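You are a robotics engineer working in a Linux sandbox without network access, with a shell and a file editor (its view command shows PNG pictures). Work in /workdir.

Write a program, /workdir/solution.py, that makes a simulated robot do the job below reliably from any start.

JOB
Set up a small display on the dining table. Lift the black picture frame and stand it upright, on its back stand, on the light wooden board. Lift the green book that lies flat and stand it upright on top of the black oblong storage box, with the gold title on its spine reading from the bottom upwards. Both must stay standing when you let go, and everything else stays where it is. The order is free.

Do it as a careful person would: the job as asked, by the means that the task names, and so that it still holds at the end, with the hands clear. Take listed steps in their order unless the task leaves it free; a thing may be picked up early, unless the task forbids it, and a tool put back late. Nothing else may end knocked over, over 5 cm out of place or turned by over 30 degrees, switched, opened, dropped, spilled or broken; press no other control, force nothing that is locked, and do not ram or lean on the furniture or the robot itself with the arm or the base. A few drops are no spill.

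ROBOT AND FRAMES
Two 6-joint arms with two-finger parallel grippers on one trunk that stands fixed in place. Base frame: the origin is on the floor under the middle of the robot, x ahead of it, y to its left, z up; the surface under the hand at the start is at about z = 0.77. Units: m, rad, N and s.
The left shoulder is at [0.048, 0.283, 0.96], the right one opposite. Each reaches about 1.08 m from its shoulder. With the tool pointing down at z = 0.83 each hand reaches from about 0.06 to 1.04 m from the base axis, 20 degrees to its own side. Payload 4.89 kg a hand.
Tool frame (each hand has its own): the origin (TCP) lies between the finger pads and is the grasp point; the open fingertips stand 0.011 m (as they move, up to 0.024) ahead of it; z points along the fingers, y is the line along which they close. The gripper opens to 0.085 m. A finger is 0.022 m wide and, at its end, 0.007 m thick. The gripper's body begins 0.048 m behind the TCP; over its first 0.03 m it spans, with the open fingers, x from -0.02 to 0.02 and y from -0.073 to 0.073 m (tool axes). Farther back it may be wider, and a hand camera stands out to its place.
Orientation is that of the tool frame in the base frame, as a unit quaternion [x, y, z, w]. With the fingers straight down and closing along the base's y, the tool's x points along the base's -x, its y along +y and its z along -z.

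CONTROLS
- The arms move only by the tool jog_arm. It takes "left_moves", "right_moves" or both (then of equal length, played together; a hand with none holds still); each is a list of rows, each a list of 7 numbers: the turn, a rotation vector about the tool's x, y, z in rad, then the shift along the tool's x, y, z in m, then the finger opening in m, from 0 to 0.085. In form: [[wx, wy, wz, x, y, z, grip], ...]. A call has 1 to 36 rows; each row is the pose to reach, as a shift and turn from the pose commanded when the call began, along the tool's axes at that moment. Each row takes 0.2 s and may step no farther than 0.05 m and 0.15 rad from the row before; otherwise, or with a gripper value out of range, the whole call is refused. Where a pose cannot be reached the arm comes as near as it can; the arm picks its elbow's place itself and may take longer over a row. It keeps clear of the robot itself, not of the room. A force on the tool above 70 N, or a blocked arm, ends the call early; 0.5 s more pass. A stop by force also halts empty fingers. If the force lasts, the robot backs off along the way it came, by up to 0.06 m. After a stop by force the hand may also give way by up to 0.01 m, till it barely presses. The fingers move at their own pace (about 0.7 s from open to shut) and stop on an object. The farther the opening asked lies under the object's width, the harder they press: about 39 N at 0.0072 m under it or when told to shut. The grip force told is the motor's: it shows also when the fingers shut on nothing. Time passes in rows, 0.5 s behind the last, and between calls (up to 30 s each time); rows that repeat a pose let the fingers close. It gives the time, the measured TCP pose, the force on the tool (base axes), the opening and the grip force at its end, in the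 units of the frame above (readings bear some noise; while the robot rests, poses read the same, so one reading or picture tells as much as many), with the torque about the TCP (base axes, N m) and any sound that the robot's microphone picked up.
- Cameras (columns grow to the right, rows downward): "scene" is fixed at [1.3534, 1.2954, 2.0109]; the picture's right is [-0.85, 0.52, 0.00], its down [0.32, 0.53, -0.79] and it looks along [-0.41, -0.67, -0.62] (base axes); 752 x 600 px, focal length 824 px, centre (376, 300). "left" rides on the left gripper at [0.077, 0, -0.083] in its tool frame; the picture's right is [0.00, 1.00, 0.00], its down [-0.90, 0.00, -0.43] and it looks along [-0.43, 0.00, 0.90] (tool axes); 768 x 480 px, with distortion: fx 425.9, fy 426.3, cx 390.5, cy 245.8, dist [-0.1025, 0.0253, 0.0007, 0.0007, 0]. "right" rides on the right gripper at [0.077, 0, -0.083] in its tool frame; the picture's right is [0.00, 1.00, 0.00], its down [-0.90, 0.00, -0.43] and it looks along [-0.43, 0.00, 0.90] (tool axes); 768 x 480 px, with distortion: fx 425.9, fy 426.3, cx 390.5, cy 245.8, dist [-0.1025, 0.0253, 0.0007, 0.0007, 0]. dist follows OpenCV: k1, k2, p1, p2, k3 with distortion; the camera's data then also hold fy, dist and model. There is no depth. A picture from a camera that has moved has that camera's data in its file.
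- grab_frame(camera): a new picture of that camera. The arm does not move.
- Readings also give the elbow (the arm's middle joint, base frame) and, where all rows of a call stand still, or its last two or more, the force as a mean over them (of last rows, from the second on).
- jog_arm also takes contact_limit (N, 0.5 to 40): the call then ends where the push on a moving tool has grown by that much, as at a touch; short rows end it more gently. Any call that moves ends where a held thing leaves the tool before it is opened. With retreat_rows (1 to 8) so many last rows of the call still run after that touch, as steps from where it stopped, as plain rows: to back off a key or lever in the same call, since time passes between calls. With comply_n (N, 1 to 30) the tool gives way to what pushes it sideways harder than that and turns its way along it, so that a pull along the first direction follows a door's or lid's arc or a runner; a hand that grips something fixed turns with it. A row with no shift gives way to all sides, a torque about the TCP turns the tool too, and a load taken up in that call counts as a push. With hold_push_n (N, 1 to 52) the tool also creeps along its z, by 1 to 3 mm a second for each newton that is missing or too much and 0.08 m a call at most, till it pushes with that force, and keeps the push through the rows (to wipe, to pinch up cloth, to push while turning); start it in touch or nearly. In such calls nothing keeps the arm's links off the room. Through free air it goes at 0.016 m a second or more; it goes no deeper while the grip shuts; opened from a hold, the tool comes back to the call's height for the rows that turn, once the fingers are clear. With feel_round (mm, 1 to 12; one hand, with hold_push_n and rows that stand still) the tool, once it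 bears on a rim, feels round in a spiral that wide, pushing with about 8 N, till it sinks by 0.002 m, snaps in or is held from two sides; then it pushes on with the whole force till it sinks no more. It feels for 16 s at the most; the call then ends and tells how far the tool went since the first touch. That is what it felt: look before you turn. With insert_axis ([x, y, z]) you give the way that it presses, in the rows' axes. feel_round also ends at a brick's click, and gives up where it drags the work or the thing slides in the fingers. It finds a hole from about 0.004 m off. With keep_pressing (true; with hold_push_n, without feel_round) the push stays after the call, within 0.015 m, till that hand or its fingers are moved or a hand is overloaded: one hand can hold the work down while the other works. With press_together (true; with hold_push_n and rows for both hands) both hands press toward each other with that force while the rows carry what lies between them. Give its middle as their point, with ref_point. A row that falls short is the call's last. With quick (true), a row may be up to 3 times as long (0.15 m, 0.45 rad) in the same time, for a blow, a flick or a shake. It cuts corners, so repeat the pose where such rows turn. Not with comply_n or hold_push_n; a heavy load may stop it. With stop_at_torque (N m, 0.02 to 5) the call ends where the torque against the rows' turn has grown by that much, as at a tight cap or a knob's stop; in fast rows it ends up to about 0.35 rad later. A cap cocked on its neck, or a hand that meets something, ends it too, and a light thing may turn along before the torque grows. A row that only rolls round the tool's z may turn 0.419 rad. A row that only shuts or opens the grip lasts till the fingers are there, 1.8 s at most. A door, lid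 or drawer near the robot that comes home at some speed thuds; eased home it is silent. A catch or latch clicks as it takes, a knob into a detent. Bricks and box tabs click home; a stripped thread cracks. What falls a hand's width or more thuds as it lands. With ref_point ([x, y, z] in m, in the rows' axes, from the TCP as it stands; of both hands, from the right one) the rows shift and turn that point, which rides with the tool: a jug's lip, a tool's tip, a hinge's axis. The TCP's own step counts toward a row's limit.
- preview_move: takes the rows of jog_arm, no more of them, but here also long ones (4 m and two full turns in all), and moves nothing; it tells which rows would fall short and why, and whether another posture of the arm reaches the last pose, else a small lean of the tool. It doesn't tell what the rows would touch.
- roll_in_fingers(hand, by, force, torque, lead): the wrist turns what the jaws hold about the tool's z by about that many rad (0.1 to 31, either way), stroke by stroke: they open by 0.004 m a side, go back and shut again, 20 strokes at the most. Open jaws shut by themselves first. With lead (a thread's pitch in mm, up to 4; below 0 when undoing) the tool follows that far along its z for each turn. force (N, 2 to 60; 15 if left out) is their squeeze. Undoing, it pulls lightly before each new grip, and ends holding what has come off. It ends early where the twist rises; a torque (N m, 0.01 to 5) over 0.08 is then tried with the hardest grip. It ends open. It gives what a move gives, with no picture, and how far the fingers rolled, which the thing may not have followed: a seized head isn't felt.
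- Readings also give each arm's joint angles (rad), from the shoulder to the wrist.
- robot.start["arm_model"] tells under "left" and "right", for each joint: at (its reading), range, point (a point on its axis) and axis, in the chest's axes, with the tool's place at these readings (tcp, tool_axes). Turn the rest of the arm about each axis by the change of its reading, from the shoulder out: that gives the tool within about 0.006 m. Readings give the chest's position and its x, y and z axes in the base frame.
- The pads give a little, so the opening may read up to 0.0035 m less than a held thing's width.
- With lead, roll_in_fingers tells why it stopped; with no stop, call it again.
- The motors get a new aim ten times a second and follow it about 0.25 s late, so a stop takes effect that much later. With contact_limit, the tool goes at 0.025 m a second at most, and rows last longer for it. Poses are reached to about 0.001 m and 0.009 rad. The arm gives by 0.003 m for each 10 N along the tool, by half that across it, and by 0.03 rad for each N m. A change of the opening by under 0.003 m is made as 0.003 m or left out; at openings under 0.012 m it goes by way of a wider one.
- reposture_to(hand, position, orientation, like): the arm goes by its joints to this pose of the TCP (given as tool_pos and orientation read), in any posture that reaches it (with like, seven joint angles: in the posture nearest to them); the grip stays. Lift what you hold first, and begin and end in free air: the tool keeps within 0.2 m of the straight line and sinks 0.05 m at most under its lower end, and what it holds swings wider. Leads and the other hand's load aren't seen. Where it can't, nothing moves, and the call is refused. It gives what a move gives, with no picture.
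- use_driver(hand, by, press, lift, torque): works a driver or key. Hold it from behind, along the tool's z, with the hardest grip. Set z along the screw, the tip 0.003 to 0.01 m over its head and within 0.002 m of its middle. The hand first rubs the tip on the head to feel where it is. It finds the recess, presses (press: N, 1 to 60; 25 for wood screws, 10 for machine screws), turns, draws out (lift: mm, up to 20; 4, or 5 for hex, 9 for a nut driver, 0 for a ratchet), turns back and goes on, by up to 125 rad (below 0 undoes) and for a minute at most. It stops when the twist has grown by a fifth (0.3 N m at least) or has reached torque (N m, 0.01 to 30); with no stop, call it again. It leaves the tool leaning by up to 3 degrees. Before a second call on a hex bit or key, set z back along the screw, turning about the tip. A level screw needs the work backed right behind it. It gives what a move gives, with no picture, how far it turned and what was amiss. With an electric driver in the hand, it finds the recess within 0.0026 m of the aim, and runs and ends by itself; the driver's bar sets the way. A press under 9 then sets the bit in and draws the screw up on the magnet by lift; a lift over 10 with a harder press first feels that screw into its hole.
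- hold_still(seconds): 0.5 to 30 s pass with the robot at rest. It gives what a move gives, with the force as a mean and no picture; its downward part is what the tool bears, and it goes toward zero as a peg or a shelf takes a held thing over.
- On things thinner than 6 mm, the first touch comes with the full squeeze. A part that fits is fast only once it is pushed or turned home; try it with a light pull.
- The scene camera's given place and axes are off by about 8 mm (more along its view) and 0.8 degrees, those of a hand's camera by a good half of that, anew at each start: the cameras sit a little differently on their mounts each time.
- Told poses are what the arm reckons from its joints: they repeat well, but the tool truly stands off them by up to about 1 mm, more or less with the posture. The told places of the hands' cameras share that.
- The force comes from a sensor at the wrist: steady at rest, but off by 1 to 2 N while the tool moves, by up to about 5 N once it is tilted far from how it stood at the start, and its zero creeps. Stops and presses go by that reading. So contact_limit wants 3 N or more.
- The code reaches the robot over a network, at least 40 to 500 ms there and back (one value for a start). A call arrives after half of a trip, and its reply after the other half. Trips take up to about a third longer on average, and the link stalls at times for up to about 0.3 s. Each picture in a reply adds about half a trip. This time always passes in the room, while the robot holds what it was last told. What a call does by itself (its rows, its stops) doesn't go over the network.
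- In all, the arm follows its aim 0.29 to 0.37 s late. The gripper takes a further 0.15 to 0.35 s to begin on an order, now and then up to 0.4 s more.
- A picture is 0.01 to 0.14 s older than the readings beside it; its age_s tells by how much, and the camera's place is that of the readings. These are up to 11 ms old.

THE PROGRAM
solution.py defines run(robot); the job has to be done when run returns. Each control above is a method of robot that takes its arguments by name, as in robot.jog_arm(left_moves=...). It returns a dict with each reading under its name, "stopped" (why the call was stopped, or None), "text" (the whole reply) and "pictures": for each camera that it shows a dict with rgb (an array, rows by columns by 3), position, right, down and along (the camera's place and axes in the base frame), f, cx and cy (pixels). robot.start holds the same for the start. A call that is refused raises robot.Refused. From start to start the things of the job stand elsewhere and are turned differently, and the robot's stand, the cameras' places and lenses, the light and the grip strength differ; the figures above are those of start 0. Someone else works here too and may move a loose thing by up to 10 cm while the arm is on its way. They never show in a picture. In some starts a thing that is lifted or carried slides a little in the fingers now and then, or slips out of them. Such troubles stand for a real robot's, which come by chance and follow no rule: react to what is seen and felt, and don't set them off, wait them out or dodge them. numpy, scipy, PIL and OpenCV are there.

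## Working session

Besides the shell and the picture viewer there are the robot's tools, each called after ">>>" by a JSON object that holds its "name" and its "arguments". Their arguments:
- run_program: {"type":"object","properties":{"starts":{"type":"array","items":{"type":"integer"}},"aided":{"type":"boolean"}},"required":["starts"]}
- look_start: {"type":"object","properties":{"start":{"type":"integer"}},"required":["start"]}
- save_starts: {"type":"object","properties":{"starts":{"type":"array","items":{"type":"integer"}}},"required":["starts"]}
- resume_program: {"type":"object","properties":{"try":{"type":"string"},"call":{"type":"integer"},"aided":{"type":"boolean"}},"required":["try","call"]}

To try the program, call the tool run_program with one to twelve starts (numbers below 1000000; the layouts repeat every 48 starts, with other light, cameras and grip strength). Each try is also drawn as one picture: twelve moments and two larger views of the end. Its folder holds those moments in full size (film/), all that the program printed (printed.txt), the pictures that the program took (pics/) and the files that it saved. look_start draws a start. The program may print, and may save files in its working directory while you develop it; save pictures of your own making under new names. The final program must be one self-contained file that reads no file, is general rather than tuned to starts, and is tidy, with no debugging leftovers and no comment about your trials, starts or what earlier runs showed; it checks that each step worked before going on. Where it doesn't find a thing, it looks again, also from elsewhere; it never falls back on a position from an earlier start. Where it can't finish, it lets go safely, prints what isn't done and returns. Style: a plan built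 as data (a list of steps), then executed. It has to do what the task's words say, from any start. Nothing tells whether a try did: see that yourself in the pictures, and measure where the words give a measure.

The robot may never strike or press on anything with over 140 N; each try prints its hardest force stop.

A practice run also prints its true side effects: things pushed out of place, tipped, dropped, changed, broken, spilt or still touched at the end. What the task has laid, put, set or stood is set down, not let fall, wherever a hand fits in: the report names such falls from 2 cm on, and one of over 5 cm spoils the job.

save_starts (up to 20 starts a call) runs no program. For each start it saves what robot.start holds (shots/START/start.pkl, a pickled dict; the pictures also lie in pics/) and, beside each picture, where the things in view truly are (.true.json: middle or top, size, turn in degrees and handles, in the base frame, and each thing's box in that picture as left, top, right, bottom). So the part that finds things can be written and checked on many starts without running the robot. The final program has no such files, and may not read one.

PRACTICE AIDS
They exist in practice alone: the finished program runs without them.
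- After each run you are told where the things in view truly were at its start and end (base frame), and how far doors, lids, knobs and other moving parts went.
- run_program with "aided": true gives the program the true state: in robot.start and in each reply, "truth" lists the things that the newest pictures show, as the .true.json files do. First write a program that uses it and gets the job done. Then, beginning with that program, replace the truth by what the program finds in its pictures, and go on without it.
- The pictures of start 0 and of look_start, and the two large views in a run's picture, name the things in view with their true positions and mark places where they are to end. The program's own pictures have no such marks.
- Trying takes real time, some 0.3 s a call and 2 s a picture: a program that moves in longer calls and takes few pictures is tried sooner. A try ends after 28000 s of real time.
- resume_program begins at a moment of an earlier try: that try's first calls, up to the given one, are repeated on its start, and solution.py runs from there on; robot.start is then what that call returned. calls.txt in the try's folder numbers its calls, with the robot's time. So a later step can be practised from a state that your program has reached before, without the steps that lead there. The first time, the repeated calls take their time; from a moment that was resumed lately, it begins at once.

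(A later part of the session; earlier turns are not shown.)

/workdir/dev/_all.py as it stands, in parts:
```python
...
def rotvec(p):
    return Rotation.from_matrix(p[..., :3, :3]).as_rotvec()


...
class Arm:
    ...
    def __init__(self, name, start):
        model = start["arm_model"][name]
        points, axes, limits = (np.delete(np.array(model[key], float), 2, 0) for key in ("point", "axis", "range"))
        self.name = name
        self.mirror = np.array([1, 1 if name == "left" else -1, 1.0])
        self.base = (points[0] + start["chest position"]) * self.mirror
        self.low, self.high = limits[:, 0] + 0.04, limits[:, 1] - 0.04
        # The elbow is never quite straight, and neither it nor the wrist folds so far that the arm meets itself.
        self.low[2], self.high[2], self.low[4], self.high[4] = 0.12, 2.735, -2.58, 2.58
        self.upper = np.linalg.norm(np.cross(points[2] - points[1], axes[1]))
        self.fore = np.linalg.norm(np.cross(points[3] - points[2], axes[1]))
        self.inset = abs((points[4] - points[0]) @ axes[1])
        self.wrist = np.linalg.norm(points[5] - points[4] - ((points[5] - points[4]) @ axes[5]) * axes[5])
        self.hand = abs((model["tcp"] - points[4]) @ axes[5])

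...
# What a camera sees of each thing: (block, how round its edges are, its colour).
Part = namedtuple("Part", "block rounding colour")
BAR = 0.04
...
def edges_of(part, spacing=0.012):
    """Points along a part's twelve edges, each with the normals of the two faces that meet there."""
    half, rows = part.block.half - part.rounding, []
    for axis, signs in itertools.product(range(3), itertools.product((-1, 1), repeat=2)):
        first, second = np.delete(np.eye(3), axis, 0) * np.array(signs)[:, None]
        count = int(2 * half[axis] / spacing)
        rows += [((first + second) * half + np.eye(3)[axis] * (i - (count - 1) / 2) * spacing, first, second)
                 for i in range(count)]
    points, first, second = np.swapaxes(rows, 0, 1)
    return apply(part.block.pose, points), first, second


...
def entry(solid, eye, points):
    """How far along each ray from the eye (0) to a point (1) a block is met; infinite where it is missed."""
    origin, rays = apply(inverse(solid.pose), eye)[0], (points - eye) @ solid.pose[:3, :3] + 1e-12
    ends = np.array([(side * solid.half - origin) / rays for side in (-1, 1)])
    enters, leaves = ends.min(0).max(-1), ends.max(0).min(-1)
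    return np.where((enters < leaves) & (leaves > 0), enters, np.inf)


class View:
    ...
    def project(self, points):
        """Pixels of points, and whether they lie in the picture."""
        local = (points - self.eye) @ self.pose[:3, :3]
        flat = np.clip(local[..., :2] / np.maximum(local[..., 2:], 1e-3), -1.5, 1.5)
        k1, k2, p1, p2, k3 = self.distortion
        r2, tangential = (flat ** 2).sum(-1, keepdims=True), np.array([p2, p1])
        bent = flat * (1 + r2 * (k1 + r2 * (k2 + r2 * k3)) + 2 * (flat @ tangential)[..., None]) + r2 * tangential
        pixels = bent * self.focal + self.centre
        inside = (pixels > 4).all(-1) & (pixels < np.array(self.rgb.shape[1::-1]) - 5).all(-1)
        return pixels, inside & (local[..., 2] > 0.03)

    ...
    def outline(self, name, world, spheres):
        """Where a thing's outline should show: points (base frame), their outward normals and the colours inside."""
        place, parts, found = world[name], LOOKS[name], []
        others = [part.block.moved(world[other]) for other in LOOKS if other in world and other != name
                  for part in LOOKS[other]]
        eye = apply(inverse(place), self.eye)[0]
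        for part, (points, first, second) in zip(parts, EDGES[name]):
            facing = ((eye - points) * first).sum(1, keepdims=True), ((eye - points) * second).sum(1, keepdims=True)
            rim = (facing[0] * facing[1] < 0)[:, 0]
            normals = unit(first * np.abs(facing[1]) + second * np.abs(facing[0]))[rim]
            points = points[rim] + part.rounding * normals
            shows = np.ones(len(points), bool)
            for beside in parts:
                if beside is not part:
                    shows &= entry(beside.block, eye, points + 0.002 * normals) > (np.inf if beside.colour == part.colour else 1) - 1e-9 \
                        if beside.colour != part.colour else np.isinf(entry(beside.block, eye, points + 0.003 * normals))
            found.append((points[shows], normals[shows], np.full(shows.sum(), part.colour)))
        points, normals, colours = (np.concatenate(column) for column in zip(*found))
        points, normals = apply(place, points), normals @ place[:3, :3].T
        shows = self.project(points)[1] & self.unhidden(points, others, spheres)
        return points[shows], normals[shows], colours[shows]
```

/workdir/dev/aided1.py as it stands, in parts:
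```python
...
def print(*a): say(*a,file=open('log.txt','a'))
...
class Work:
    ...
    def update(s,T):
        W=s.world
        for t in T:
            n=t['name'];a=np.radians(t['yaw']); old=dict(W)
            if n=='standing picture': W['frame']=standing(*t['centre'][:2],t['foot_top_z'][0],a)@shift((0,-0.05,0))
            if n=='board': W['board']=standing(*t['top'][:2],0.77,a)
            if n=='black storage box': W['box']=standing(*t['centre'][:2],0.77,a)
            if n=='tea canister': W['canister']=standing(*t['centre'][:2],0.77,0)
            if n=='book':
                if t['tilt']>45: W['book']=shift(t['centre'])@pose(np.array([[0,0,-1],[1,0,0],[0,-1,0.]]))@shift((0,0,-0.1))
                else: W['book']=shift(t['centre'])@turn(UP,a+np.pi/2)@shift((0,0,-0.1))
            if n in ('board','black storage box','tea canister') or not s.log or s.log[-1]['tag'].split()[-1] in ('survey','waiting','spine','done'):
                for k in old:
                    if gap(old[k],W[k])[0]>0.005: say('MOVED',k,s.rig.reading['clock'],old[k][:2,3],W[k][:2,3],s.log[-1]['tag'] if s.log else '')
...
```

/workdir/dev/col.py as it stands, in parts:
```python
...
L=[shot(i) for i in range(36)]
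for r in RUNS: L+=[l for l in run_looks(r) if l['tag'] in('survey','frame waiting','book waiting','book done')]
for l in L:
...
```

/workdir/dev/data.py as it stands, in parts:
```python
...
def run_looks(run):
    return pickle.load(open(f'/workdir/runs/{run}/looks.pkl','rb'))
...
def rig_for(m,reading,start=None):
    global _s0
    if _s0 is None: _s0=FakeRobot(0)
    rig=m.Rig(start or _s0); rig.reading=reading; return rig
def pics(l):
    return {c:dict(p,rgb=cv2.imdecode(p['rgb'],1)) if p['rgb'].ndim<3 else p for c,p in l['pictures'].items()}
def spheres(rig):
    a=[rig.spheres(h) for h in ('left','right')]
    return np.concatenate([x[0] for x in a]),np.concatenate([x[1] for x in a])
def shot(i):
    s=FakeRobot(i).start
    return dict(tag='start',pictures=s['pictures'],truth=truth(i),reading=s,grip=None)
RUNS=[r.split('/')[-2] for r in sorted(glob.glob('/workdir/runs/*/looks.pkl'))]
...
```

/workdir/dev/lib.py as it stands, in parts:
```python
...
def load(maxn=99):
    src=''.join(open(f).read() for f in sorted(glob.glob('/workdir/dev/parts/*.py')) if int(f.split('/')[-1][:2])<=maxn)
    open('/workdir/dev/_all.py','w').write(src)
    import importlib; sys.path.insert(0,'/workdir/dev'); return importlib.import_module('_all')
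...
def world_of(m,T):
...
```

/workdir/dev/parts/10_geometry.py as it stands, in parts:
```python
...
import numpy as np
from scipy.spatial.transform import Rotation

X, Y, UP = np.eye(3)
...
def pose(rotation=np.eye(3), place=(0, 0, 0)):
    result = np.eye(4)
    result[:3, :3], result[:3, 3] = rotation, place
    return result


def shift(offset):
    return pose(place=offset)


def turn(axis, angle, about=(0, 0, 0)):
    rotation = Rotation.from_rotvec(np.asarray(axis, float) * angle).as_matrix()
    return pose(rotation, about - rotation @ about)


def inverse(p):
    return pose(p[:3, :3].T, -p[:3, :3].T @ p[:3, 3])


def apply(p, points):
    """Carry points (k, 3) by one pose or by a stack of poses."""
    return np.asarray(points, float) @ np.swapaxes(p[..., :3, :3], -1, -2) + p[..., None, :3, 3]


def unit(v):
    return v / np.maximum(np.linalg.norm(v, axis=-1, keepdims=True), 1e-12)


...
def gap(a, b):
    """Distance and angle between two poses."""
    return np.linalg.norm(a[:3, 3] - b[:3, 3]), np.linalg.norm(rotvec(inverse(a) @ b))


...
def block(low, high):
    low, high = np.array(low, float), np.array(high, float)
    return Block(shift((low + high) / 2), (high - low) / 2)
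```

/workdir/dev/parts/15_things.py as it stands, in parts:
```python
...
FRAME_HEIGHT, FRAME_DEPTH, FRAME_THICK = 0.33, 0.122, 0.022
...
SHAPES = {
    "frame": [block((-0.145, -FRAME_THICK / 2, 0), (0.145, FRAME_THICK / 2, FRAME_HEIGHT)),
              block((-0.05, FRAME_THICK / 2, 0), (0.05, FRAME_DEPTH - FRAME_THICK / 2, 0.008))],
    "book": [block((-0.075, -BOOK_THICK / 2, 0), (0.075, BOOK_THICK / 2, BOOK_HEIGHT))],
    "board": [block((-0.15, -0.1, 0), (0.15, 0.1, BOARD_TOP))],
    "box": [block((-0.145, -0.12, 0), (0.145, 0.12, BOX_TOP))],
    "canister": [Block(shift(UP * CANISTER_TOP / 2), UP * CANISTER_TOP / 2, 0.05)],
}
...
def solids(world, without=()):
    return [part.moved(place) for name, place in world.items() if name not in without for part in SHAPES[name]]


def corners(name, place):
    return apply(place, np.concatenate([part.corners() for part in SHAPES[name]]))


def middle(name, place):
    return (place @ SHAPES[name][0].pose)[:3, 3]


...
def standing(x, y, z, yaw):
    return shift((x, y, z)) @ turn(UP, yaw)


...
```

View /workdir/dev/v.png

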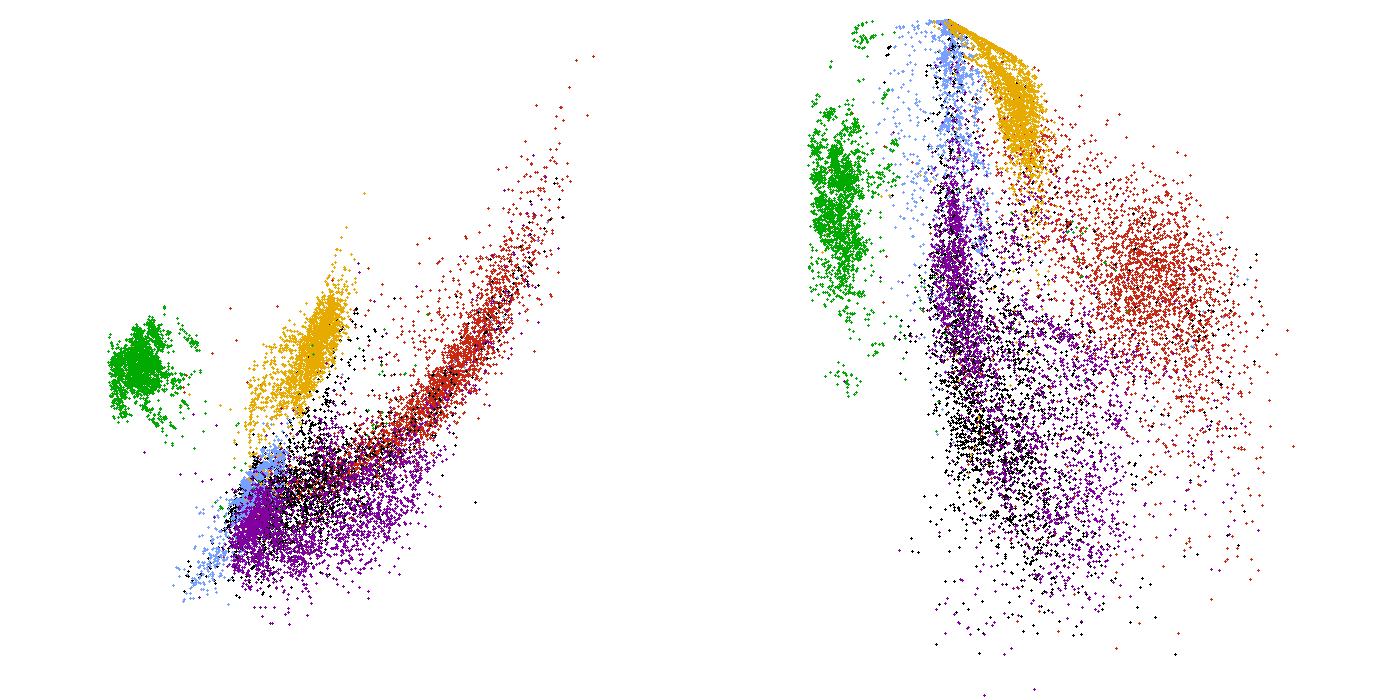

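```bash
cd /workdir && cat > dev/parts/50_view.py <<'E'

# ---------------------------------------------------------------- pictures

BLACK, GREEN, TAN, PALE = range(4)
# The mix of log red, green and blue that rises where a picture passes on to each colour.
CUES = np.array([(-1.5, 0, 1), (-1.5, 1.5, 0), (-1, 2.6, -1), (0.5, 0, 0)], np.float32)

# What a camera sees of each thing.
Part = namedtuple("Part", "block rounding colour")
PANE = block((-0.106, -0.006, 0.039), (0.106, 0.009, 0.291))
PANEL = SHAPES["frame"][0].corners()[[0, -1]]
LOOKS = {
    "frame": [Part(block(PANEL[0], (0.145, 0.011, 0.039)), 0.002, BLACK),
              Part(block((-0.145, -0.011, 0.291), PANEL[1]), 0.002, BLACK),
              Part(block(PANEL[0], (-0.106, 0.011, FRAME_HEIGHT)), 0.002, BLACK),
              Part(block((0.106, -0.011, 0), PANEL[1]), 0.002, BLACK),
              Part(PANE, 0, PALE), Part(SHAPES["frame"][1], 0.001, BLACK)],
    "book": [Part(SHAPES["book"][0], 0.001, GREEN)],
    "board": [Part(SHAPES["board"][0], 0.004, TAN)],
    "box": [Part(SHAPES["box"][0], 0.01, BLACK)],
}


def edges_of(part, spacing=0.012):
    """Points along a part's twelve edges, each with the normals of the two faces that meet there."""
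    half, rows = part.block.half - part.rounding, []
    for axis, signs in itertools.product(range(3), itertools.product((-1, 1), repeat=2)):
        first, second = np.delete(np.eye(3), axis, 0) * np.array(signs)[:, None]
        count = int(2 * half[axis] / spacing)
        rows += [((first + second) * half + np.eye(3)[axis] * (i - (count - 1) / 2) * spacing, first, second)
                 for i in range(count)]
    points, first, second = np.swapaxes(rows, 0, 1)
    return apply(part.block.pose, points), first, second


EDGES = {name: [edges_of(part) for part in parts] for name, parts in LOOKS.items()}


def entry(solid, eye, points):
    """How far along each ray from the eye (0) to a point (1) a block is met; infinite where it is missed."""
    origin, rays = (eye - solid.pose[:3, 3]) @ solid.pose[:3, :3], (points - eye) @ solid.pose[:3, :3] + 1e-12
    ends = (-solid.half - origin) / rays, (solid.half - origin) / rays
    enters, leaves = np.minimum(*ends).max(-1), np.maximum(*ends).min(-1)
    return np.where((enters < leaves) & (leaves > 0), enters, np.inf)


def ramp(value, low, high):
    return np.clip((value - low) / (high - low), 0, 1)


def sample(image, pixels):
    """An image's values at pixels (..., 2)."""
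    flat = np.zeros((pixels.size // 2048 + 1, 1024, 2), np.float32)
    flat.reshape(-1)[:pixels.size] = pixels.ravel()
    values = cv2.remap(image, flat, None, cv2.INTER_LINEAR, borderMode=cv2.BORDER_REPLICATE)
    return values.reshape((-1,) + image.shape[2:])[:pixels.size // 2].reshape(pixels.shape[:-1] + image.shape[2:])


class View:
    """One picture with its camera's lens and pose, and the spheres (centres, radii) of the arms that may hide things."""

    def __init__(self, picture, spheres):
        self.spheres = spheres
        axes = np.column_stack([picture[key] for key in ("right", "down", "along")])
        self.told = self.pose = pose(Rotation.from_matrix(axes).as_matrix(), picture["position"])
        self.focal = np.array([picture["f"], picture.get("fy", picture["f"])])
        self.centre = np.array([picture["cx"], picture["cy"]])
        self.distortion = picture.get("dist", np.zeros(5))
        self.rgb = picture["rgb"]
        logs = np.log(cv2.GaussianBlur(self.rgb.astype(np.float32), (0, 0), 0.8) + 12)
        self.cues = logs @ CUES.T
        light, red, yellow = logs[..., 1], logs[..., 0] - logs[..., 1], logs[..., 1] - logs[..., 2]
        green = ramp(0.5 * yellow - red, 0.08, 0.25)
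        self.colours = np.stack([
            ramp(self.cues[..., BLACK], -2.85, -2.35) * (1 - green), green,
            ramp(yellow - 0.8 * red, -0.06, 0.04) * ramp(light, 4.2, 4.8) * ramp(yellow, -0.03, 0.1) * (1 - green),
            ramp(-red, -0.25, -0.1) * ramp(light, 3.9, 4.7) * (1 - green)], -1)

    @property
    def eye(self):
        return self.pose[:3, 3]

    def project(self, points):
        """Pixels of points, and whether they lie in the picture."""
        local = (points - self.eye) @ self.pose[:3, :3]
        flat = np.clip(local[..., :2] / np.maximum(local[..., 2:], 1e-3), -1.5, 1.5)
        k1, k2, p1, p2, k3 = self.distortion
        r2, tangential = (flat ** 2).sum(-1, keepdims=True), np.array([p2, p1])
        bent = flat * (1 + r2 * (k1 + r2 * (k2 + r2 * k3)) + 2 * (flat @ tangential)[..., None]) + r2 * tangential
        pixels = bent * self.focal + self.centre
        inside = (pixels > 4).all(-1) & (pixels < np.array(self.rgb.shape[1::-1]) - 5).all(-1)
        return pixels, inside & (local[..., 2] > 0.03)

    def sees(self, points, world):
        """Whether points lie in the picture, and behind neither an arm nor one of the things."""
        rays, centres, radii = points - self.eye, self.spheres[0] - self.eye, self.spheres[1]
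        length, squares = np.linalg.norm(rays, axis=-1), (centres ** 2).sum(1)
        ahead = (squares > (radii + 0.004) ** 2) & (centres @ self.pose[:3, 2] > 0)
        along = unit(rays) @ centres[ahead].T
        crossed = (along > np.sqrt(squares[ahead] - radii[ahead] ** 2)) & (along < length[:, None])
        clear = self.project(points)[1] & ~crossed.any(1)
        for solid in solids(world, ("canister",)):
            clear &= entry(solid, self.eye, points) > 1 - 0.003 / length
        return clear

    def outline(self, name, place, others):
        """Where a thing's outline should show: points (base frame), their outward normals and the colours inside."""
        eye, found = apply(inverse(place), self.eye)[0], []
        for part, (points, first, second) in zip(LOOKS[name], EDGES[name]):
            facing = [((eye - points) * face).sum(1, keepdims=True) for face in (first, second)]
            rim = (facing[0] * facing[1] < 0)[:, 0]
            normals = unit(first * np.abs(facing[1]) + second * np.abs(facing[0]))[rim]
            points = points[rim] + part.rounding * normals
            shows = np.ones(len(points), bool)
            for beside in LOOKS[name]:
                if beside.colour != part.colour:
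                    shows &= entry(beside.block, eye, points - 0.0005 * normals) > 0.999
                elif beside is not part:
                    shows &= np.isinf(entry(beside.block, eye, points + 0.003 * normals))
            found.append((points[shows], normals[shows], np.full(shows.sum(), part.colour)))
        points, normals, colours = (np.concatenate(column) for column in zip(*found))
        points, normals = apply(place, points), normals @ place[:3, :3].T
        shows = self.sees(points, others)
        return points[shows], normals[shows], colours[shows]

    def edges(self, points, normals, colours, reach):
        """For points of an outline: pixels outward to the best edge near each, its strength, and pixels a metre."""
        pixels = self.project(points)[0]
        outward = (self.project(points + 1e-4 * normals)[0] - pixels) / 1e-4
        scale, outward = np.linalg.norm(outward, axis=1), unit(outward)
        offsets = np.arange(-np.ceil(2.5 * reach) - 3, np.ceil(2.5 * reach) + 4)
        taps = (pixels[:, None, None] + offsets[:, None, None] * outward[:, None, None]
                + np.array([-2, 0, 2])[:, None] * (outward[:, ::-1] * (1, -1))[:, None, None])
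        rows = np.arange(len(points))
        profile = sample(self.cues, taps)[rows, :, :, colours].mean(2)
        step = profile[:, :-4] + profile[:, 1:-3] - profile[:, 3:-1] - profile[:, 4:]
        before, peak, after, offsets = step[:, :-2] / 2, step[:, 1:-1] / 2, step[:, 2:] / 2, offsets[3:-3]
        strength = ramp(peak, 0.08, 0.4) * ((peak >= before) & (peak > after))
        best = (strength * np.exp(-0.5 * (offsets / reach) ** 2) * (1 + 0.3 * np.minimum(peak, 1))).argmax(1)
        before, peak, after = before[rows, best], peak[rows, best], after[rows, best]
        fine = 0.5 * (after - before) / np.maximum(2 * peak - before - after, 1e-6)
        return offsets[best] + np.clip(fine, -0.5, 0.5), strength[rows, best], scale
E
cat > dev/parts/60_sight.py <<'E'

# ---------------------------------------------------------------- finding the things

CAMERAS = ("scene", "left", "right")
CAMERA_DOUBT = np.array([[0.006] * 3 + [0.01] * 3] + [[0.003] * 3 + [0.005] * 3] * 2).ravel()
CAMERA_DRIFT = np.array([[0.0001] * 6] + [[0.0004] * 6] * 2).ravel()

# A thing's supposed pose, and how far it may be off: shifts along and turns about the axes of the anchor.
Guess = namedtuple("Guess", "place anchor doubt")
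# A fitted pose; of its outline so many points are in view, and so many lie on edges.
Fit = namedtuple("Fit", "place visible support")


def nudge(amounts):
    return pose(Rotation.from_rotvec(amounts[3:]).as_matrix(), amounts[:3])


def leverage(anchor, points, normals):
    """How far points move along their normals for each shift along and turn about the anchor's axes."""
    return np.hstack([normals @ anchor[:3, :3], np.cross(points - anchor[:3, 3], normals) @ anchor[:3, :3]])


def resting(name, place, slack=0.02):
    """Guess for a thing that rests on a known level."""
    return Guess(place, shift(middle(name, place)), np.array([slack, slack, 0.0005, 0.001, 0.001, 6 * slack]))


def stencil(name, rest):
    """Points of a resting thing and round it, with the colour and the weight by which each speaks for it."""
    if name == "frame":
        bars = [(x, 0, z) for x in np.linspace(-0.125, 0.125, 7) for z in (0.02, 0.31)]
        bars += [(x, 0, z) for x in (-0.125, 0.125) for z in (0.08, 0.165, 0.25)]
        pane = [(x, 0, z) for x in (-0.08, 0, 0.08) for z in (0.08, 0.165, 0.25)]
        beside = [(x, 0, z) for x in (-0.175, 0.175) for z in (0.02, 0.08, 0.165, 0.25, 0.31)]
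        beside += [(x, 0, 0.37) for x in np.linspace(-0.125, 0.125, 5)]
        groups = [(apply(rest, bars), BLACK, 0.7), (apply(rest, pane), PALE, 0.3), (apply(rest, beside), BLACK, -0.4)]
    else:
        body = corners(name, rest)
        low, high, colour = body.min(0), body.max(0), LOOKS[name][0].colour
        levels = [high[2]] if high[2] - low[2] < 0.05 else [low[2] + 0.02, high[2]]
        groups = []
        for margin, weight in ((-0.012, 1), (0.022, -0.6)):
            xs, ys = (np.linspace(low[axis] - margin, high[axis] + margin, 6) for axis in (0, 1))
            rim = [(x, y, z) for x in xs for y in ys for z in levels if x in xs[[0, -1]] or y in ys[[0, -1]]]
            groups.append((np.array(rim), colour, weight))
    return [(point, colour, weight / len(points)) for points, colour, weight in groups for point in points]


class Sight:
    """Finds things in the three cameras' pictures, and learns meanwhile how the cameras truly sit."""

    def __init__(self):
        self.views = []
        self.mounts, self.covariance = np.zeros(len(CAMERA_DOUBT)), np.diag(CAMERA_DOUBT ** 2)

    def show(self, pictures, spheres):
        self.views = [View(pictures[camera], spheres) for camera in CAMERAS]
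        self.covariance = self.covariance + np.diag(CAMERA_DRIFT ** 2)
        self._mount(self.mounts)

    def _mount(self, mounts):
        for view, amounts in zip(self.views, mounts.reshape(-1, 6)):
            view.pose = view.told @ nudge(amounts)

    def candidates(self, name, rest, others, count=4):
        """The poses, a rest shifted over the table and turned, at which the colours best suit a thing."""
        cell, pad = 0.01, 25
        xs, ys = np.arange(0.25 - pad * cell, 1.3 + pad * cell, cell), np.arange(-0.7 - pad * cell, 0.6 + pad * cell, cell)
        ground, marks, layers = np.array(list(itertools.product(xs, ys, [0]))), stencil(name, rest), {}
        for height in {round(point[2], 3) for point, _, _ in marks}:
            points, total, weight = ground + height * UP, 0.1, 0.4
            for view in self.views:
                seen = view.sees(points, others)[:, None]
                total, weight = total + seen * sample(view.colours, view.project(points)[0]), weight + seen
            layers[height] = np.moveaxis((total / weight).reshape(len(xs), len(ys), -1), 2, 0).astype(np.float32)
        yaws = np.radians(np.arange(0, 180, 5))
        scores = np.zeros((len(yaws), len(xs) - 2 * pad, len(ys) - 2 * pad), np.float32)
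        for score, yaw in zip(scores, yaws):
            cells = np.round(apply(turn(UP, yaw), [point for point, _, _ in marks])[:, :2] / cell).astype(int) + pad
            for (i, j), (point, colour, weight) in zip(cells, marks):
                score += weight * layers[round(point[2], 3)][colour, i:i + len(score), j:j + score.shape[1]]
        found, best = [], scores.max()
        while len(found) < count and scores.max() > max(0.15, 0.6 * best):
            k, i, j = np.unravel_index(scores.argmax(), scores.shape)
            found.append(standing(xs[i + pad], ys[j + pad], 0, yaws[k]) @ rest)
            scores[np.arange(k - 4, k + 5) % len(yaws), max(i - 5, 0):i + 6, max(j - 5, 0):j + 6] = 0
        return found

    def fit(self, guesses, others, learn=False):
        """Shift the guessed things, and the cameras on their mounts, till the outlines lie on the pictures' edges."""
        size = len(self.mounts)
        prior = block_diag(np.linalg.inv(self.covariance), *[np.diag(guess.doubt ** -2.0) for guess in guesses.values()])
        state = mean = np.concatenate([self.mounts, np.zeros(6 * len(guesses))])
        for reach in (9, 6, 4, 2.5, 1.5, 1.5):
            self._mount(state[:size])
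            places = {name: guess.anchor @ nudge(amounts) @ inverse(guess.anchor) @ guess.place
                      for (name, guess), amounts in zip(guesses.items(), state[size:].reshape(-1, 6))}
            slopes, offsets, strengths, fits = [], [], [], {}
            for number, (name, guess) in enumerate(guesses.items()):
                around = {other: place for other, place in {**others, **places}.items() if other != name}
                visible = support = 0
                for camera, view in enumerate(self.views):
                    points, normals, colours = view.outline(name, places[name], around)
                    offset, strength, scale = view.edges(points, normals, colours, reach)
                    slope = np.zeros((len(points), len(state)))
                    slope[:, 6 * camera:6 * camera + 6] = -leverage(view.pose, points, normals)
                    slope[:, size + 6 * number:size + 6 * number + 6] = leverage(guess.anchor, points, normals)
                    # An edge is good to about a pixel, and the shapes to half a millimetre.
                    error = np.hypot(1, 0.0005 * scale)
                    slopes.append(slope * (scale / error)[:, None])
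                    offsets.append(offset / error)
                    strengths.append(strength)
                    visible += len(points)
                    support += (np.minimum(2 * strength, 1) * (np.abs(offset) < 1.8 * error)).sum()
                fits[name] = Fit(places[name], visible, support)
            slopes, offsets, strengths = np.vstack(slopes), np.concatenate(offsets), np.concatenate(strengths)
            change = np.zeros(len(state))
            for tolerance in (reach, 0.6 * reach, 0.4 * reach, 0.4 * reach):
                # Neighbouring points err alike, so each counts for only a share.
                weights = 0.15 * strengths / (1 + ((offsets - slopes @ change) / max(tolerance, 1)) ** 2) ** 2
                information = prior + slopes.T @ (weights[:, None] * slopes)
                change = np.linalg.solve(information, slopes.T @ (weights * offsets) + prior @ (mean - state))
            state = state + change
        if learn:
            self.mounts, self.covariance = state[:size], np.linalg.inv(information)[:size, :size]
        self._mount(self.mounts)
        return fits

    def find(self, name, rests, others, known=None):
        """The best fit of a thing among its known pose and those that the colours suggest; None if there is none."""
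        places = [place for rest in rests for place in self.candidates(name, rest, others)]
        if name == "frame":
            places += [place @ turn(UP, np.pi) for place in places]
        fits = [self.fit({name: resting(name, place)}, others)[name] for place in places]
        return sorted(fits, key=lambda fit: 0.3 * fit.visible - fit.support)
E
sed -i 's/^from scipy.spatial.transform import Rotation/from scipy.linalg import block_diag\nfrom scipy.spatial.transform import Rotation/' dev/parts/10_geometry.py
sed -i 's/block((-0.05, FRAME_THICK \/ 2, 0), (0.05, FRAME_DEPTH/block((-0.058, FRAME_THICK \/ 2, 0), (0.058, FRAME_DEPTH/' dev/parts/15_things.py
cat >> dev/data.py <<'E'
def draw(m,v,W,scale=1,col=None):
    im=cv2.resize(v.rgb,None,fx=scale,fy=scale,interpolation=cv2.INTER_CUBIC)
    for n in m.LOOKS:
        if n in W:
            P,N,C=v.outline(n,W[n],{k:p for k,p in W.items() if k!=n})
            o,s,sc=v.edges(P,N,C,1.5)
            for p,ok in zip(v.project(P)[0],(s>0.25)&(abs(o)<1.8*np.hypot(1,0.0005*sc))): cv2.circle(im,tuple(np.round(((p+0.5)*scale-0.5)*16).astype(int)),16,(0,255,255) if ok else (255,0,255),-1,cv2.LINE_AA,4)
    return im
def sheet(m,S,W): return np.hstack([cv2.copyMakeBorder(draw(m,v,W),0,600-v.rgb.shape[0],0,0,0) for v in S.views])
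def err(m,n,a,b):
    d=m.middle(n,a)-m.middle(n,b); syms=[np.eye(4)] if n=='frame' else [np.eye(4),m.turn(m.UP,np.pi)]
    if n=='book': syms+=[m.turn(m.X,np.pi),m.turn(m.Y,np.pi)]
    return np.append(d*1000,np.degrees(min(m.gap(a@s,b)[1] for s in syms)))
def RESTS(m):
    T=m.shift((0,0,0.77))
    return dict(book=[m.shift((0,0,0.933))@m.pose(np.array([[0,0,-1],[1,0,0],[0,-1,0.]]))@m.shift((0,0,-0.1))],frame=[T],box=[T],board=[T])
E
cat > dev/p1.py <<'E'
from data import *
m=load(60)
L=[(r,run_looks(r)[0]) for r in RUNS] if sys.argv[1]=='s' else [(i,shot(i)) for i in range(36)]
for r,l in L:
    rig=rig_for(m,l['reading']); T=world_of(m,l['truth']); S=m.Sight(); t=time.time(); S.show(pics(l),spheres(rig)); W={}; out=''
    for n,rests in RESTS(m).items():
        F=S.find(n,rests,W)
        if F:
            W[n]=F[0].place; bad=[f for f in F if np.abs(err(m,n,f.place,F[0].place)).max()>20]
            out+=' %s %.2f/%d(%s)'%(n,F[0].support/F[0].visible,F[0].visible,'%.2f'%(bad[0].support/bad[0].visible) if bad else '')
    F=S.fit({n:m.resting(n,p) for n,p in W.items()},{},True)
    print(r,out,'%.1fs'%(time.time()-t),' '.join('%s'%np.round(err(m,n,f.place,T[n])[[0,1,3]]).astype(int) for n,f in F.items() if n in T))
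E
cd dev && python p1.py s
```

```text
005_start0  book 0.95/180(0.16) frame 0.86/573(0.68) box 0.94/248(0.44) board 0.99/246() 2.3s [ 1 -1  0] [ 3 -3  0] [ 2 -4  0] [ 1 -6  0]
005_start10  book 0.93/180(0.12) frame 0.91/582(0.74) box 0.87/267(0.38) board 0.83/246() 2.1s [ 2 -3  0] [ 7 -2  1] [ 3 -3  0] [ 6 -3  0]
005_start21  book 0.83/180(0.36) frame 0.70/579(0.56) box 0.80/253(0.56) board 0.87/246() 2.1s [4 1 0] [1 1 1] [1 0 0] [2 2 0]
005_start24  book 0.90/180(0.10) frame 0.80/552(0.66) box 0.96/252(0.52) board 0.89/246(0.42) 2.2s [ 2 -2  0] [ 4 -2  0] [ 2 -2  0] [ 2 -4  0]
007_start0  book 0.95/180(0.16) frame 0.87/577(0.69) box 0.94/248(0.44) board 0.99/246() 2.1s [ 1 -1  0] [ 3 -2  0] [ 2 -4  0] [ 1 -6  0]
007_start1  book 0.97/180(0.12) frame 0.77/598(0.65) box 0.83/271(0.47) board 0.95/208(0.36) 2.3s [-5 -1  0] [-7 -1  1] [-6  0  0] [-5  0  0]
007_start11  book 0.90/180(0.40) frame 0.76/566(0.62) box 0.72/248(0.43) board 0.90/201(0.06) 2.6s [-2  2  0] [-2  5  1] [-7  3  0] [1 4 1]
007_start12  book 1.00/180(0.15) frame 0.79/594(0.65) box 0.75/246(0.41) board 0.87/240(0.50) 2.9s [3 3 0] [5 2 1] [6 2 0] [4 4 0]
007_start13  book 0.91/180(0.11) frame 0.86/607(0.72) box 0.93/245(0.48) board 0.89/214() 2.8s [2 1 1] [2 3 0] [1 3 0] [2 0 0]
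007_start2  book 0.89/180(0.12) frame 0.79/579(0.67) box 0.91/261(0.23) board 0.67/226(0.35) 2.9s [ 3 -1  0] [ 3 -5  1] [ 5 -3  1] [-2 -7  0]
007_start3  book 0.93/174(0.14) frame 0.74/552(0.62) box 0.86/240(0.36) board 0.98/244() 2.8s [1 4 0] [ 1 -1  0] [1 2 0] [1 2 1]
007_start4  book 0.91/180(0.13) frame 0.91/576(0.76) box 0.91/266(0.50) board 0.87/246() 2.6s [ 0 -4  0] [ 1 -8  1] [ 1 -5  0] [-1 -6  0]
007_start6  book 0.97/180(0.17) frame 0.87/594(0.71) box 0.78/231(0.41) board 0.91/235(0.43) 2.8s [4 3 0] [5 4 1] [6 5 0] [5 3 0]
007_start7  book 0.86/180(0.45) frame 0.86/598(0.70) box 0.88/248(0.40) board 0.99/243(0.48) 2.9s [-2  1  0] [-2 -2  0] [ 0 -1  1] [-4  1  1]
007_start8  book 0.89/180(0.11) frame 0.76/563(0.58) box 0.75/247(0.44) board 0.92/202() 2.6s [1 2 0] [-2  1  0] [1 2 0] [-1  0  0]
007_start9  book 0.96/180(0.10) frame 0.86/615(0.65) box 0.83/245(0.36) board 0.91/225(0.44) 2.6s [1 2 0] [2 1 0] [1 4 0] [1 2 1]
```

```bash
cd /workdir/dev && cat > p2.py <<'E'
from data import *
from collections import defaultdict
m=load(60)
D=defaultdict(list)
for r in RUNS:
    LL=[l for l in run_looks(r) if l['tag'] in('survey','frame waiting','frame entered','frame left','frame done','spine','book waiting')]
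    S=m.Sight()
    for rep in range(2):
      for l in LL:
        rig=rig_for(m,l['reading']); T=world_of(m,l['truth']); T.pop('canister',0); S.show(pics(l),spheres(rig))
        G={n:m.Guess(p,m.shift(m.middle(n,p)),np.array([5e-4,5e-4,2e-4,.001,.001,.006])) for n,p in T.items()}
        F=S.fit(G,{},True)
        if rep:
          W={n:f.place for n,f in F.items()}
          for n in W:
            for v in S.views:
                P,N,C=v.outline(n,W[n],{k:p for k,p in W.items() if k!=n}); o,s,sc=v.edges(P,N,C,3)
                p=m.apply(m.inverse(W[n]),P); nn=N@W[n][:3,:3]
                for i in np.flatnonzero(s>0.5):
                    a=np.abs(nn[i]).argmax(); kind='xyz'[a]+('+' if nn[i,a]>0 else '-') if abs(nn[i,a])>0.92 else 'diag'
                    if n=='frame':
                        x,y,z=p[i]
                        part='pane' if C[i]==m.PALE else 'foot' if y>0.012 else 'win' if abs(x)<0.11 and 0.03<z<0.3 else 'out'
                        if part in('pane','win'): part+=('B' if y>0 else 'F'); kind=('side' if abs(x)>0.103 else 'top' if z>0.15 else 'bot')+('/graze' if abs(nn[i,1])>0.7 else '/face' if abs(nn[i,1])<0.4 else '/mid')
                    else: part=''
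                    D[n,part,kind].append((o[i]/sc[i]*1000,o[i],sc[i]))
    print(r,S.mounts.reshape(3,6)[1:]*1000 if 0 else '',end='')
print()
for k in sorted(D):
    d=np.array(D[k]); near=d[:,2]>900
    if len(d)>60: print(k,len(d),'mm %.1f px %.1f'%tuple(np.median(d[:,:2],0)),'iqr %.1f'%np.subtract(*np.percentile(d[:,1],[75,25])),'near mm %.1f (%d)'%(np.median(d[near,0]),near.sum()) if near.sum()>20 else '')
E
python p2.py; python p1.py h
```

```text
005_start0 005_start10 005_start21 005_start24 007_start0 007_start1 007_start11 007_start12 007_start13 007_start2 007_start3 007_start4 007_start6 007_start7 007_start8 007_start9 
('board', '', 'diag') 9231 mm 0.6 px 0.3 iqr 0.6 near mm -0.0 (257)
('board', '', 'x+') 1046 mm 1.1 px 0.6 iqr 0.8 near mm 0.5 (35)
('board', '', 'x-') 1906 mm 0.5 px 0.3 iqr 0.7 near mm -0.1 (105)
('board', '', 'y+') 1687 mm 0.5 px 0.3 iqr 1.0 near mm 0.4 (192)
('board', '', 'y-') 1950 mm 0.9 px 0.5 iqr 1.1 near mm 0.3 (155)
('book', '', 'diag') 9957 mm 0.1 px 0.1 iqr 0.8 near mm -0.1 (942)
('book', '', 'x+') 1982 mm 0.0 px 0.0 iqr 0.9 
('book', '', 'x-') 814 mm 0.4 px 0.3 iqr 1.2 near mm 0.6 (62)
('book', '', 'z+') 1773 mm -0.4 px -0.3 iqr 3.2 
('book', '', 'z-') 426 mm -0.6 px -0.3 iqr 0.5 near mm 0.4 (21)
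('box', '', 'diag') 11539 mm -0.7 px -0.4 iqr 0.7 near mm -0.6 (593)
('box', '', 'x+') 1669 mm -0.4 px -0.2 iqr 1.0 
('box', '', 'x-') 1536 mm 0.1 px 0.0 iqr 0.9 
('box', '', 'y+') 2583 mm -0.2 px -0.1 iqr 0.5 near mm 0.1 (137)
('box', '', 'y-') 2800 mm -0.6 px -0.3 iqr 0.9 near mm -0.7 (116)
('frame', 'foot', 'diag') 2167 mm 0.3 px 0.1 iqr 1.5 
('frame', 'foot', 'x+') 596 mm 1.3 px 0.7 iqr 1.3 near mm 2.3 (91)
('frame', 'foot', 'x-') 547 mm 1.6 px 1.0 iqr 1.5 near mm 2.3 (121)
('frame', 'foot', 'y+') 793 mm -0.3 px -0.2 iqr 0.9 near mm 0.5 (273)
('frame', 'out', 'diag') 16242 mm -1.3 px -0.7 iqr 1.1 near mm -0.4 (1296)
('frame', 'out', 'x+') 2470 mm -1.8 px -1.0 iqr 1.1 near mm -0.6 (168)
('frame', 'out', 'x-') 1670 mm -1.7 px -1.0 iqr 1.1 near mm -0.9 (197)
('frame', 'out', 'y+') 1821 mm -0.9 px -0.6 iqr 1.4 near mm -0.4 (659)
('frame', 'out', 'y-') 3100 mm -0.7 px -0.5 iqr 1.1 near mm -0.3 (934)
('frame', 'out', 'z+') 210 mm -5.1 px -2.3 iqr 2.5 
('frame', 'paneB', 'bot/graze') 2005 mm 1.1 px 0.6 iqr 0.5 near mm 0.1 (169)
('frame', 'paneB', 'bot/mid') 574 mm 1.9 px 0.8 iqr 0.8 
('frame', 'paneB', 'side/face') 1126 mm 0.5 px 0.3 iqr 0.5 near mm 0.5 (66)
('frame', 'paneB', 'side/graze') 1481 mm 0.2 px 0.1 iqr 0.6 near mm -0.1 (311)
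('frame', 'paneB', 'side/mid') 860 mm 0.5 px 0.3 iqr 0.4 
('frame', 'paneF', 'bot/graze') 1905 mm -2.4 px -1.4 iqr 1.4 near mm -2.7 (293)
('frame', 'paneF', 'bot/mid') 219 mm -1.2 px -0.5 iqr 0.5 
('frame', 'paneF', 'side/face') 507 mm 0.0 px 0.0 iqr 0.6 near mm -0.9 (52)
('frame', 'paneF', 'side/graze') 1335 mm -2.3 px -1.2 iqr 1.4 near mm -1.6 (273)
('frame', 'paneF', 'side/mid') 632 mm -2.0 px -1.2 iqr 0.8 
('frame', 'winB', 'side/face') 705 mm -0.9 px -0.4 iqr 0.4 
('frame', 'winB', 'side/graze') 635 mm -1.7 px -0.9 iqr 0.9 near mm -1.6 (106)
('frame', 'winB', 'side/mid') 715 mm -0.8 px -0.5 iqr 0.4 
('frame', 'winB', 'top/face') 97 mm -0.4 px -0.2 iqr 0.2 
('frame', 'winB', 'top/graze') 789 mm -1.3 px -1.0 iqr 1.1 near mm -0.9 (211)
('frame', 'winB', 'top/mid') 814 mm -1.0 px -0.6 iqr 0.7 
('frame', 'winF', 'side/face') 300 mm 0.1 px 0.1 iqr 1.5 near mm -0.3 (21)
('frame', 'winF', 'side/graze') 147 mm -0.1 px -0.1 iqr 4.5 near mm 1.6 (32)
('frame', 'winF', 'side/mid') 249 mm 0.4 px 0.3 iqr 1.3 
('frame', 'winF', 'top/graze') 516 mm -0.4 px -0.4 iqr 0.9 near mm -0.6 (180)
('frame', 'winF', 'top/mid') 187 mm 0.1 px 0.1 iqr 0.5 
0  book 0.98/120(0.10) frame 0.91/333(0.61) box 0.94/180(0.39) board 0.90/199() 2.2s [-2  1  0] [0 0 0] [-1 -2  1] [-2 -2  0]
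1  book 1.00/127() frame 0.73/353(0.58) box 0.80/183(0.09) board 0.87/150(0.53) 2.6s [-2 -1  0] [-4  0  1] [-2 -2  0] [-3  0  0]
2  book 0.80/95(0.11) frame 0.89/340(0.63) box 0.81/183(0.47) board 0.87/151() 2.8s [-1  5  0] [-2 -1  0] [2 0 1] [-8 -1  0]
3  book 0.99/123(0.39) frame 0.80/314(0.50) box 0.89/171(0.35) board 0.99/245() 2.7s [-1  2  0] [-2  2  1] [-2  3  0] [-2  2  1]
4  book 0.94/144(0.25) frame 0.83/264(0.68) box 0.94/162(0.22) board 0.84/182() 2.8s [ 2 -3  0] [ 3 -8  1] [ 4 -4  0] [ 1 -6  0]
5  book 0.69/103(0.43) frame 0.70/323(0.57) box 0.88/183(0.52) board 0.98/152(0.63) 3.1s [ 1 -3  0] [ 1 -2  0] [ 2 -4  0] [ 0 -3  0]
6  book 0.95/136(0.11) frame 0.74/322(0.45) box 0.75/166(0.34) board 0.89/152(0.44) 3.2s [2 1 0] [4 2 0] [4 2 0] [ 4 -1  0]
7  book 0.96/113(0.43) frame 0.97/240(0.66) box 0.91/143(0.24) board 0.90/144(0.82) 3.1s [-3  2  0] [-3 -2  1] [-2  0  0] [-3  2  0]
8  book 0.94/84(0.09) frame 0.87/301(0.67) box 0.90/202(0.50) board 0.92/152() 3.1s [0 1 0] [0 0 0] [ 2 -1  0] [-1 -1  1]
9  book 0.92/114(0.11) frame 0.83/357(0.65) box 0.79/197(0.45) board 0.85/160(0.39) 3.3s [2 2 0] [5 0 1] [3 4 0] [4 2 1]
10  book 1.00/104(0.35) frame 0.88/288(0.82) box 0.85/172(0.38) board 0.94/196() 3.2s [ 1 -3  0] [ 5 -4  1] [ 2 -4  0] [ 4 -4  0]
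11  book 0.98/86(0.53) frame 0.71/294(0.59) box 0.67/194(0.30) board 0.99/105(0.52) 3.3s [-3  1  0] [-2  3  2] [-7  2  0] [1 3 1]
12  book 0.99/127(0.13) frame 0.82/374(0.50) box 0.74/176(0.41) board 0.77/145(0.43) 3.8s [3 0 0] [5 0 1] [5 0 0] [2 3 0]
13  book 1.00/104() frame 0.83/383(0.63) box 0.95/193(0.47) board 0.98/138(0.67) 3.5s [0 3 0] [1 4 0] [-1  5  1] [1 1 0]
14  book 0.87/116(0.11) frame 0.73/333(0.54) box 0.80/172(0.37) board 0.96/189(0.52) 3.5s [-4  2  0] [0 5 1] [-1  4  0] [-1  3  0]
15  book 0.94/102(0.09) frame 0.71/404(0.54) box 0.87/138(0.38) board 0.87/107(0.54) 3.5s [ 4 -1  0] [ 5 -2  0] [6 1 1] [ 5 -2  0]
16  book 0.95/97(0.10) frame 0.71/230(0.56) box 0.53/157(0.51) board 0.84/169(0.39) 2.6s [ 3 -3  0] [5 2 1] [ 0 -2  0] [4 0 0]
17  book 0.71/120() frame 0.97/196(0.96) box 0.86/143(0.43) board 0.90/151(0.49) 2.4s [-1  1  0] [ 1 -8  1] [1 0 0] [ 3 -2  0]
18  book 0.97/104(0.54) frame 0.95/222(0.75) box 0.75/169(0.49) board 0.99/139() 2.3s [-4 -1  0] [-4  3  1] [-3 -2  1] [-1 -1  0]
19  book 0.99/92(0.12) frame 0.77/326(0.55) box 0.89/183(0.50) board 0.99/145(0.47) 3.0s [0 5 0] [1 4 1] [0 6 0] [0 3 0]
20  book 1.00/101(0.41) frame 0.85/258(0.82) box 0.94/129(0.44) board 0.98/123(0.44) 3.5s [0 1 0] [1 3 0] [2 2 0] [0 2 0]
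21  book 0.84/127(0.39) frame 0.67/314(0.51) box 0.70/185(0.42) board 0.93/227(0.39) 3.7s [-2  2  0] [-4  3  1] [-2  1  0] [-3  3  0]
22  book 0.94/120(0.10) frame 0.91/293(0.67) box 0.85/195(0.24) board 0.96/186(0.48) 3.5s [ 0 -3  0] [ 0 -5  1] [ 3 -5  1] [ 1 -3  1]
23  book 1.00/88(0.51) frame 0.74/361(0.63) box 0.89/199(0.57) board 0.98/126(0.60) 3.9s [-3 -7  0] [ 0 -4  0] [-2 -4  0] [-3 -5  0]
24  book 0.93/90(0.14) frame 0.92/283(0.59) box 0.89/183(0.43) board 0.98/164(0.51) 4.1s [0 2 0] [1 1 0] [0 2 0] [1 1 1]
25  book 0.83/82(0.59) frame 0.81/315(0.64) box 0.74/192(0.50) board 0.81/172() 4.0s [-7  3  0] [-1 -2  1] [-5  5  0] [-6 -2  1]
26  book 0.99/134(0.12) frame 0.70/340(0.56) box 0.93/147(0.54) board 0.99/207() 4.1s [-1  0  0] [ 3 -2  0] [-1  3  1] [ 0 -2  1]
27  book 1.00/120(0.34) frame 0.88/346(0.55) box 0.79/168(0.48) board 0.96/141(0.29) 4.2s [-2 -1  0] [-1 -3  1] [ 0 -3  0] [-3  0  0]
28  book 0.90/105(0.11) frame 0.90/348(0.63) box 0.85/213(0.41) board 0.96/182(0.46) 4.2s [ 1 -2  0] [ 3 -4  0] [ 3 -1  1] [ 2 -3  0]
29  book 1.00/104(0.43) frame 0.69/371(0.62) box 0.65/158(0.22) board 0.97/123() 4.2s [0 1 0] [-1 -1  0] [1 1 1] [-3  1  0]
30  book 1.00/116(0.38) frame 0.78/325(0.53) box 0.90/164(0.49) board 0.97/159(0.52) 4.3s [1 0 1] [3 1 0] [0 0 1] [4 0 0]
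31  book 0.79/104(0.39) frame 0.82/312(0.65) box 0.63/147(0.42) board 0.91/134(0.51) 4.3s [-4  2  1] [-2  6  0] [-4  4  1] [-5  4  0]
32  book 0.86/84(0.35) frame 0.79/374(0.54) box 0.85/172(0.32) board 0.99/151() 3.8s [1 3 0] [-1  3  0] [1 5 1] [-1  4  1]
33  book 0.98/120(0.11) frame 0.85/316(0.61) box 0.91/145(0.47) board 0.98/204(0.43) 3.3s [-1  1  0] [2 1 0] [-2  2  1] [0 1 0]
34  book 1.00/104(0.75) frame 0.73/293(0.61) box 0.98/125(0.54) board 0.68/156(0.29) 2.6s [ 2 -3  0] [2 0 0] [ 2 -3  0] [ 3 -7  0]
35  book 0.98/96(0.41) frame 0.73/293(0.57) box 0.70/163(0.52) board 0.95/136(0.50) 2.3s [-1 -3  0] [-3 -1  0] [ 1 -4  0] [-1 -2  0]
```

```bash
cd /workdir/dev && sed -i 's/0.002, BLACK)/0.0035, BLACK)/g; s/block((-0.106, -0.006, 0.039)/block((-0.106, -0.0035, 0.039)/' parts/50_view.py && sed -i 's/-0.058, FRAME/-0.06, FRAME/; s/(0.058, FRAME/(0.06, FRAME/' parts/15_things.py && cat > p3.py <<'E'
from data import *
m=load(60)
from collections import defaultdict
E=defaultdict(list)
for r in RUNS:
    LL=run_looks(r); S=m.Sight(); W={}; out=''
    for l in LL:
        tag=l['tag']; rig=rig_for(m,l['reading']); T=world_of(m,l['truth']); S.show(pics(l),spheres(rig))
        if tag=='trouble' or 'tipped' in tag: continue
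        held=tag.split()[0] if tag.split()[-1] in('lifted','carried','lowered') else None
        if not W:
            for n,rests in RESTS(m).items(): W[n]=S.find(n,rests,W)[0].place
        G={}
        for n in W:
            if n==held:
                tool=rig.tool('right' if n=='frame' else 'left')
                if 'lifted' in tag: inhand=l['grip']
                G[n]=m.Guess(tool@m.inverse(inhand),tool,np.array([0.01,0.001,0.02,0.03,0.1,0.015]))
            else:
                if np.abs(err(m,n,W[n],T[n])).max()>12 or abs(W[n][2,3]-T[n][2,3])>0.002 or W[n][2,2]-T[n][2,2]>1e-3: W[n]=m.shift((0.004,-0.004,0))@T[n]
                G[n]=m.resting(n,W[n])
        F=S.fit(G,{},True); W={n:f.place for n,f in F.items()}
        if held:
            inhand=m.inverse(W[held])@tool
            c=np.array(l['truth']['book' if held=='book' else 'standing picture']['centre']); mine=m.apply(W[held],(0,0,0.1) if held=='book' else (0,0.05,0.165))[0]
            d=(mine-c)*1000; E[tag].append(d); g=m.inverse(l['grip'])@inhand
            out+=' %s%s s%.0f r%.0f %.2f'%(tag[0]+tag.split()[1][:3],np.round(d).astype(int),g[2,3]*1000,np.degrees(m.rotvec(g)[1]),F[held].support/F[held].visible)
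        for n in W:
            if n!=held and n in T: E[tag,n].append(np.append(err(m,n,W[n],T[n])[[0,1,3]],F[n].support/max(F[n].visible,1)))
    print(r[2:],out)
for k,v in E.items():
    v=np.array(v)
    if isinstance(k,str): print(k,'rms',np.sqrt((v**2).mean(0)))
    elif k[0] in('survey','frame waiting','frame carried','frame done','book waiting','book entered','book carried','book done'): print(k,'mean',v[:,:2].mean(0).round(1),'rms',np.sqrt((v**2).mean(0))[:3].round(1),'max',np.abs(v).max(0)[:3].round(1),'support min %.2f'%v[:,3].min())
E
python p3.py
```

```text
5_start0 Traceback (most recent call last):
  File "/workdir/dev/p3.py", line 20, in <module>
    if np.abs(err(m,n,W[n],T[n])).max()>12 or abs(W[n][2,3]-T[n][2,3])>0.002 or W[n][2,2]-T[n][2,2]>1e-3: W[n]=m.shift((0.004,-0.004,0))@T[n]
                           ~^^^
KeyError: 'board'
```

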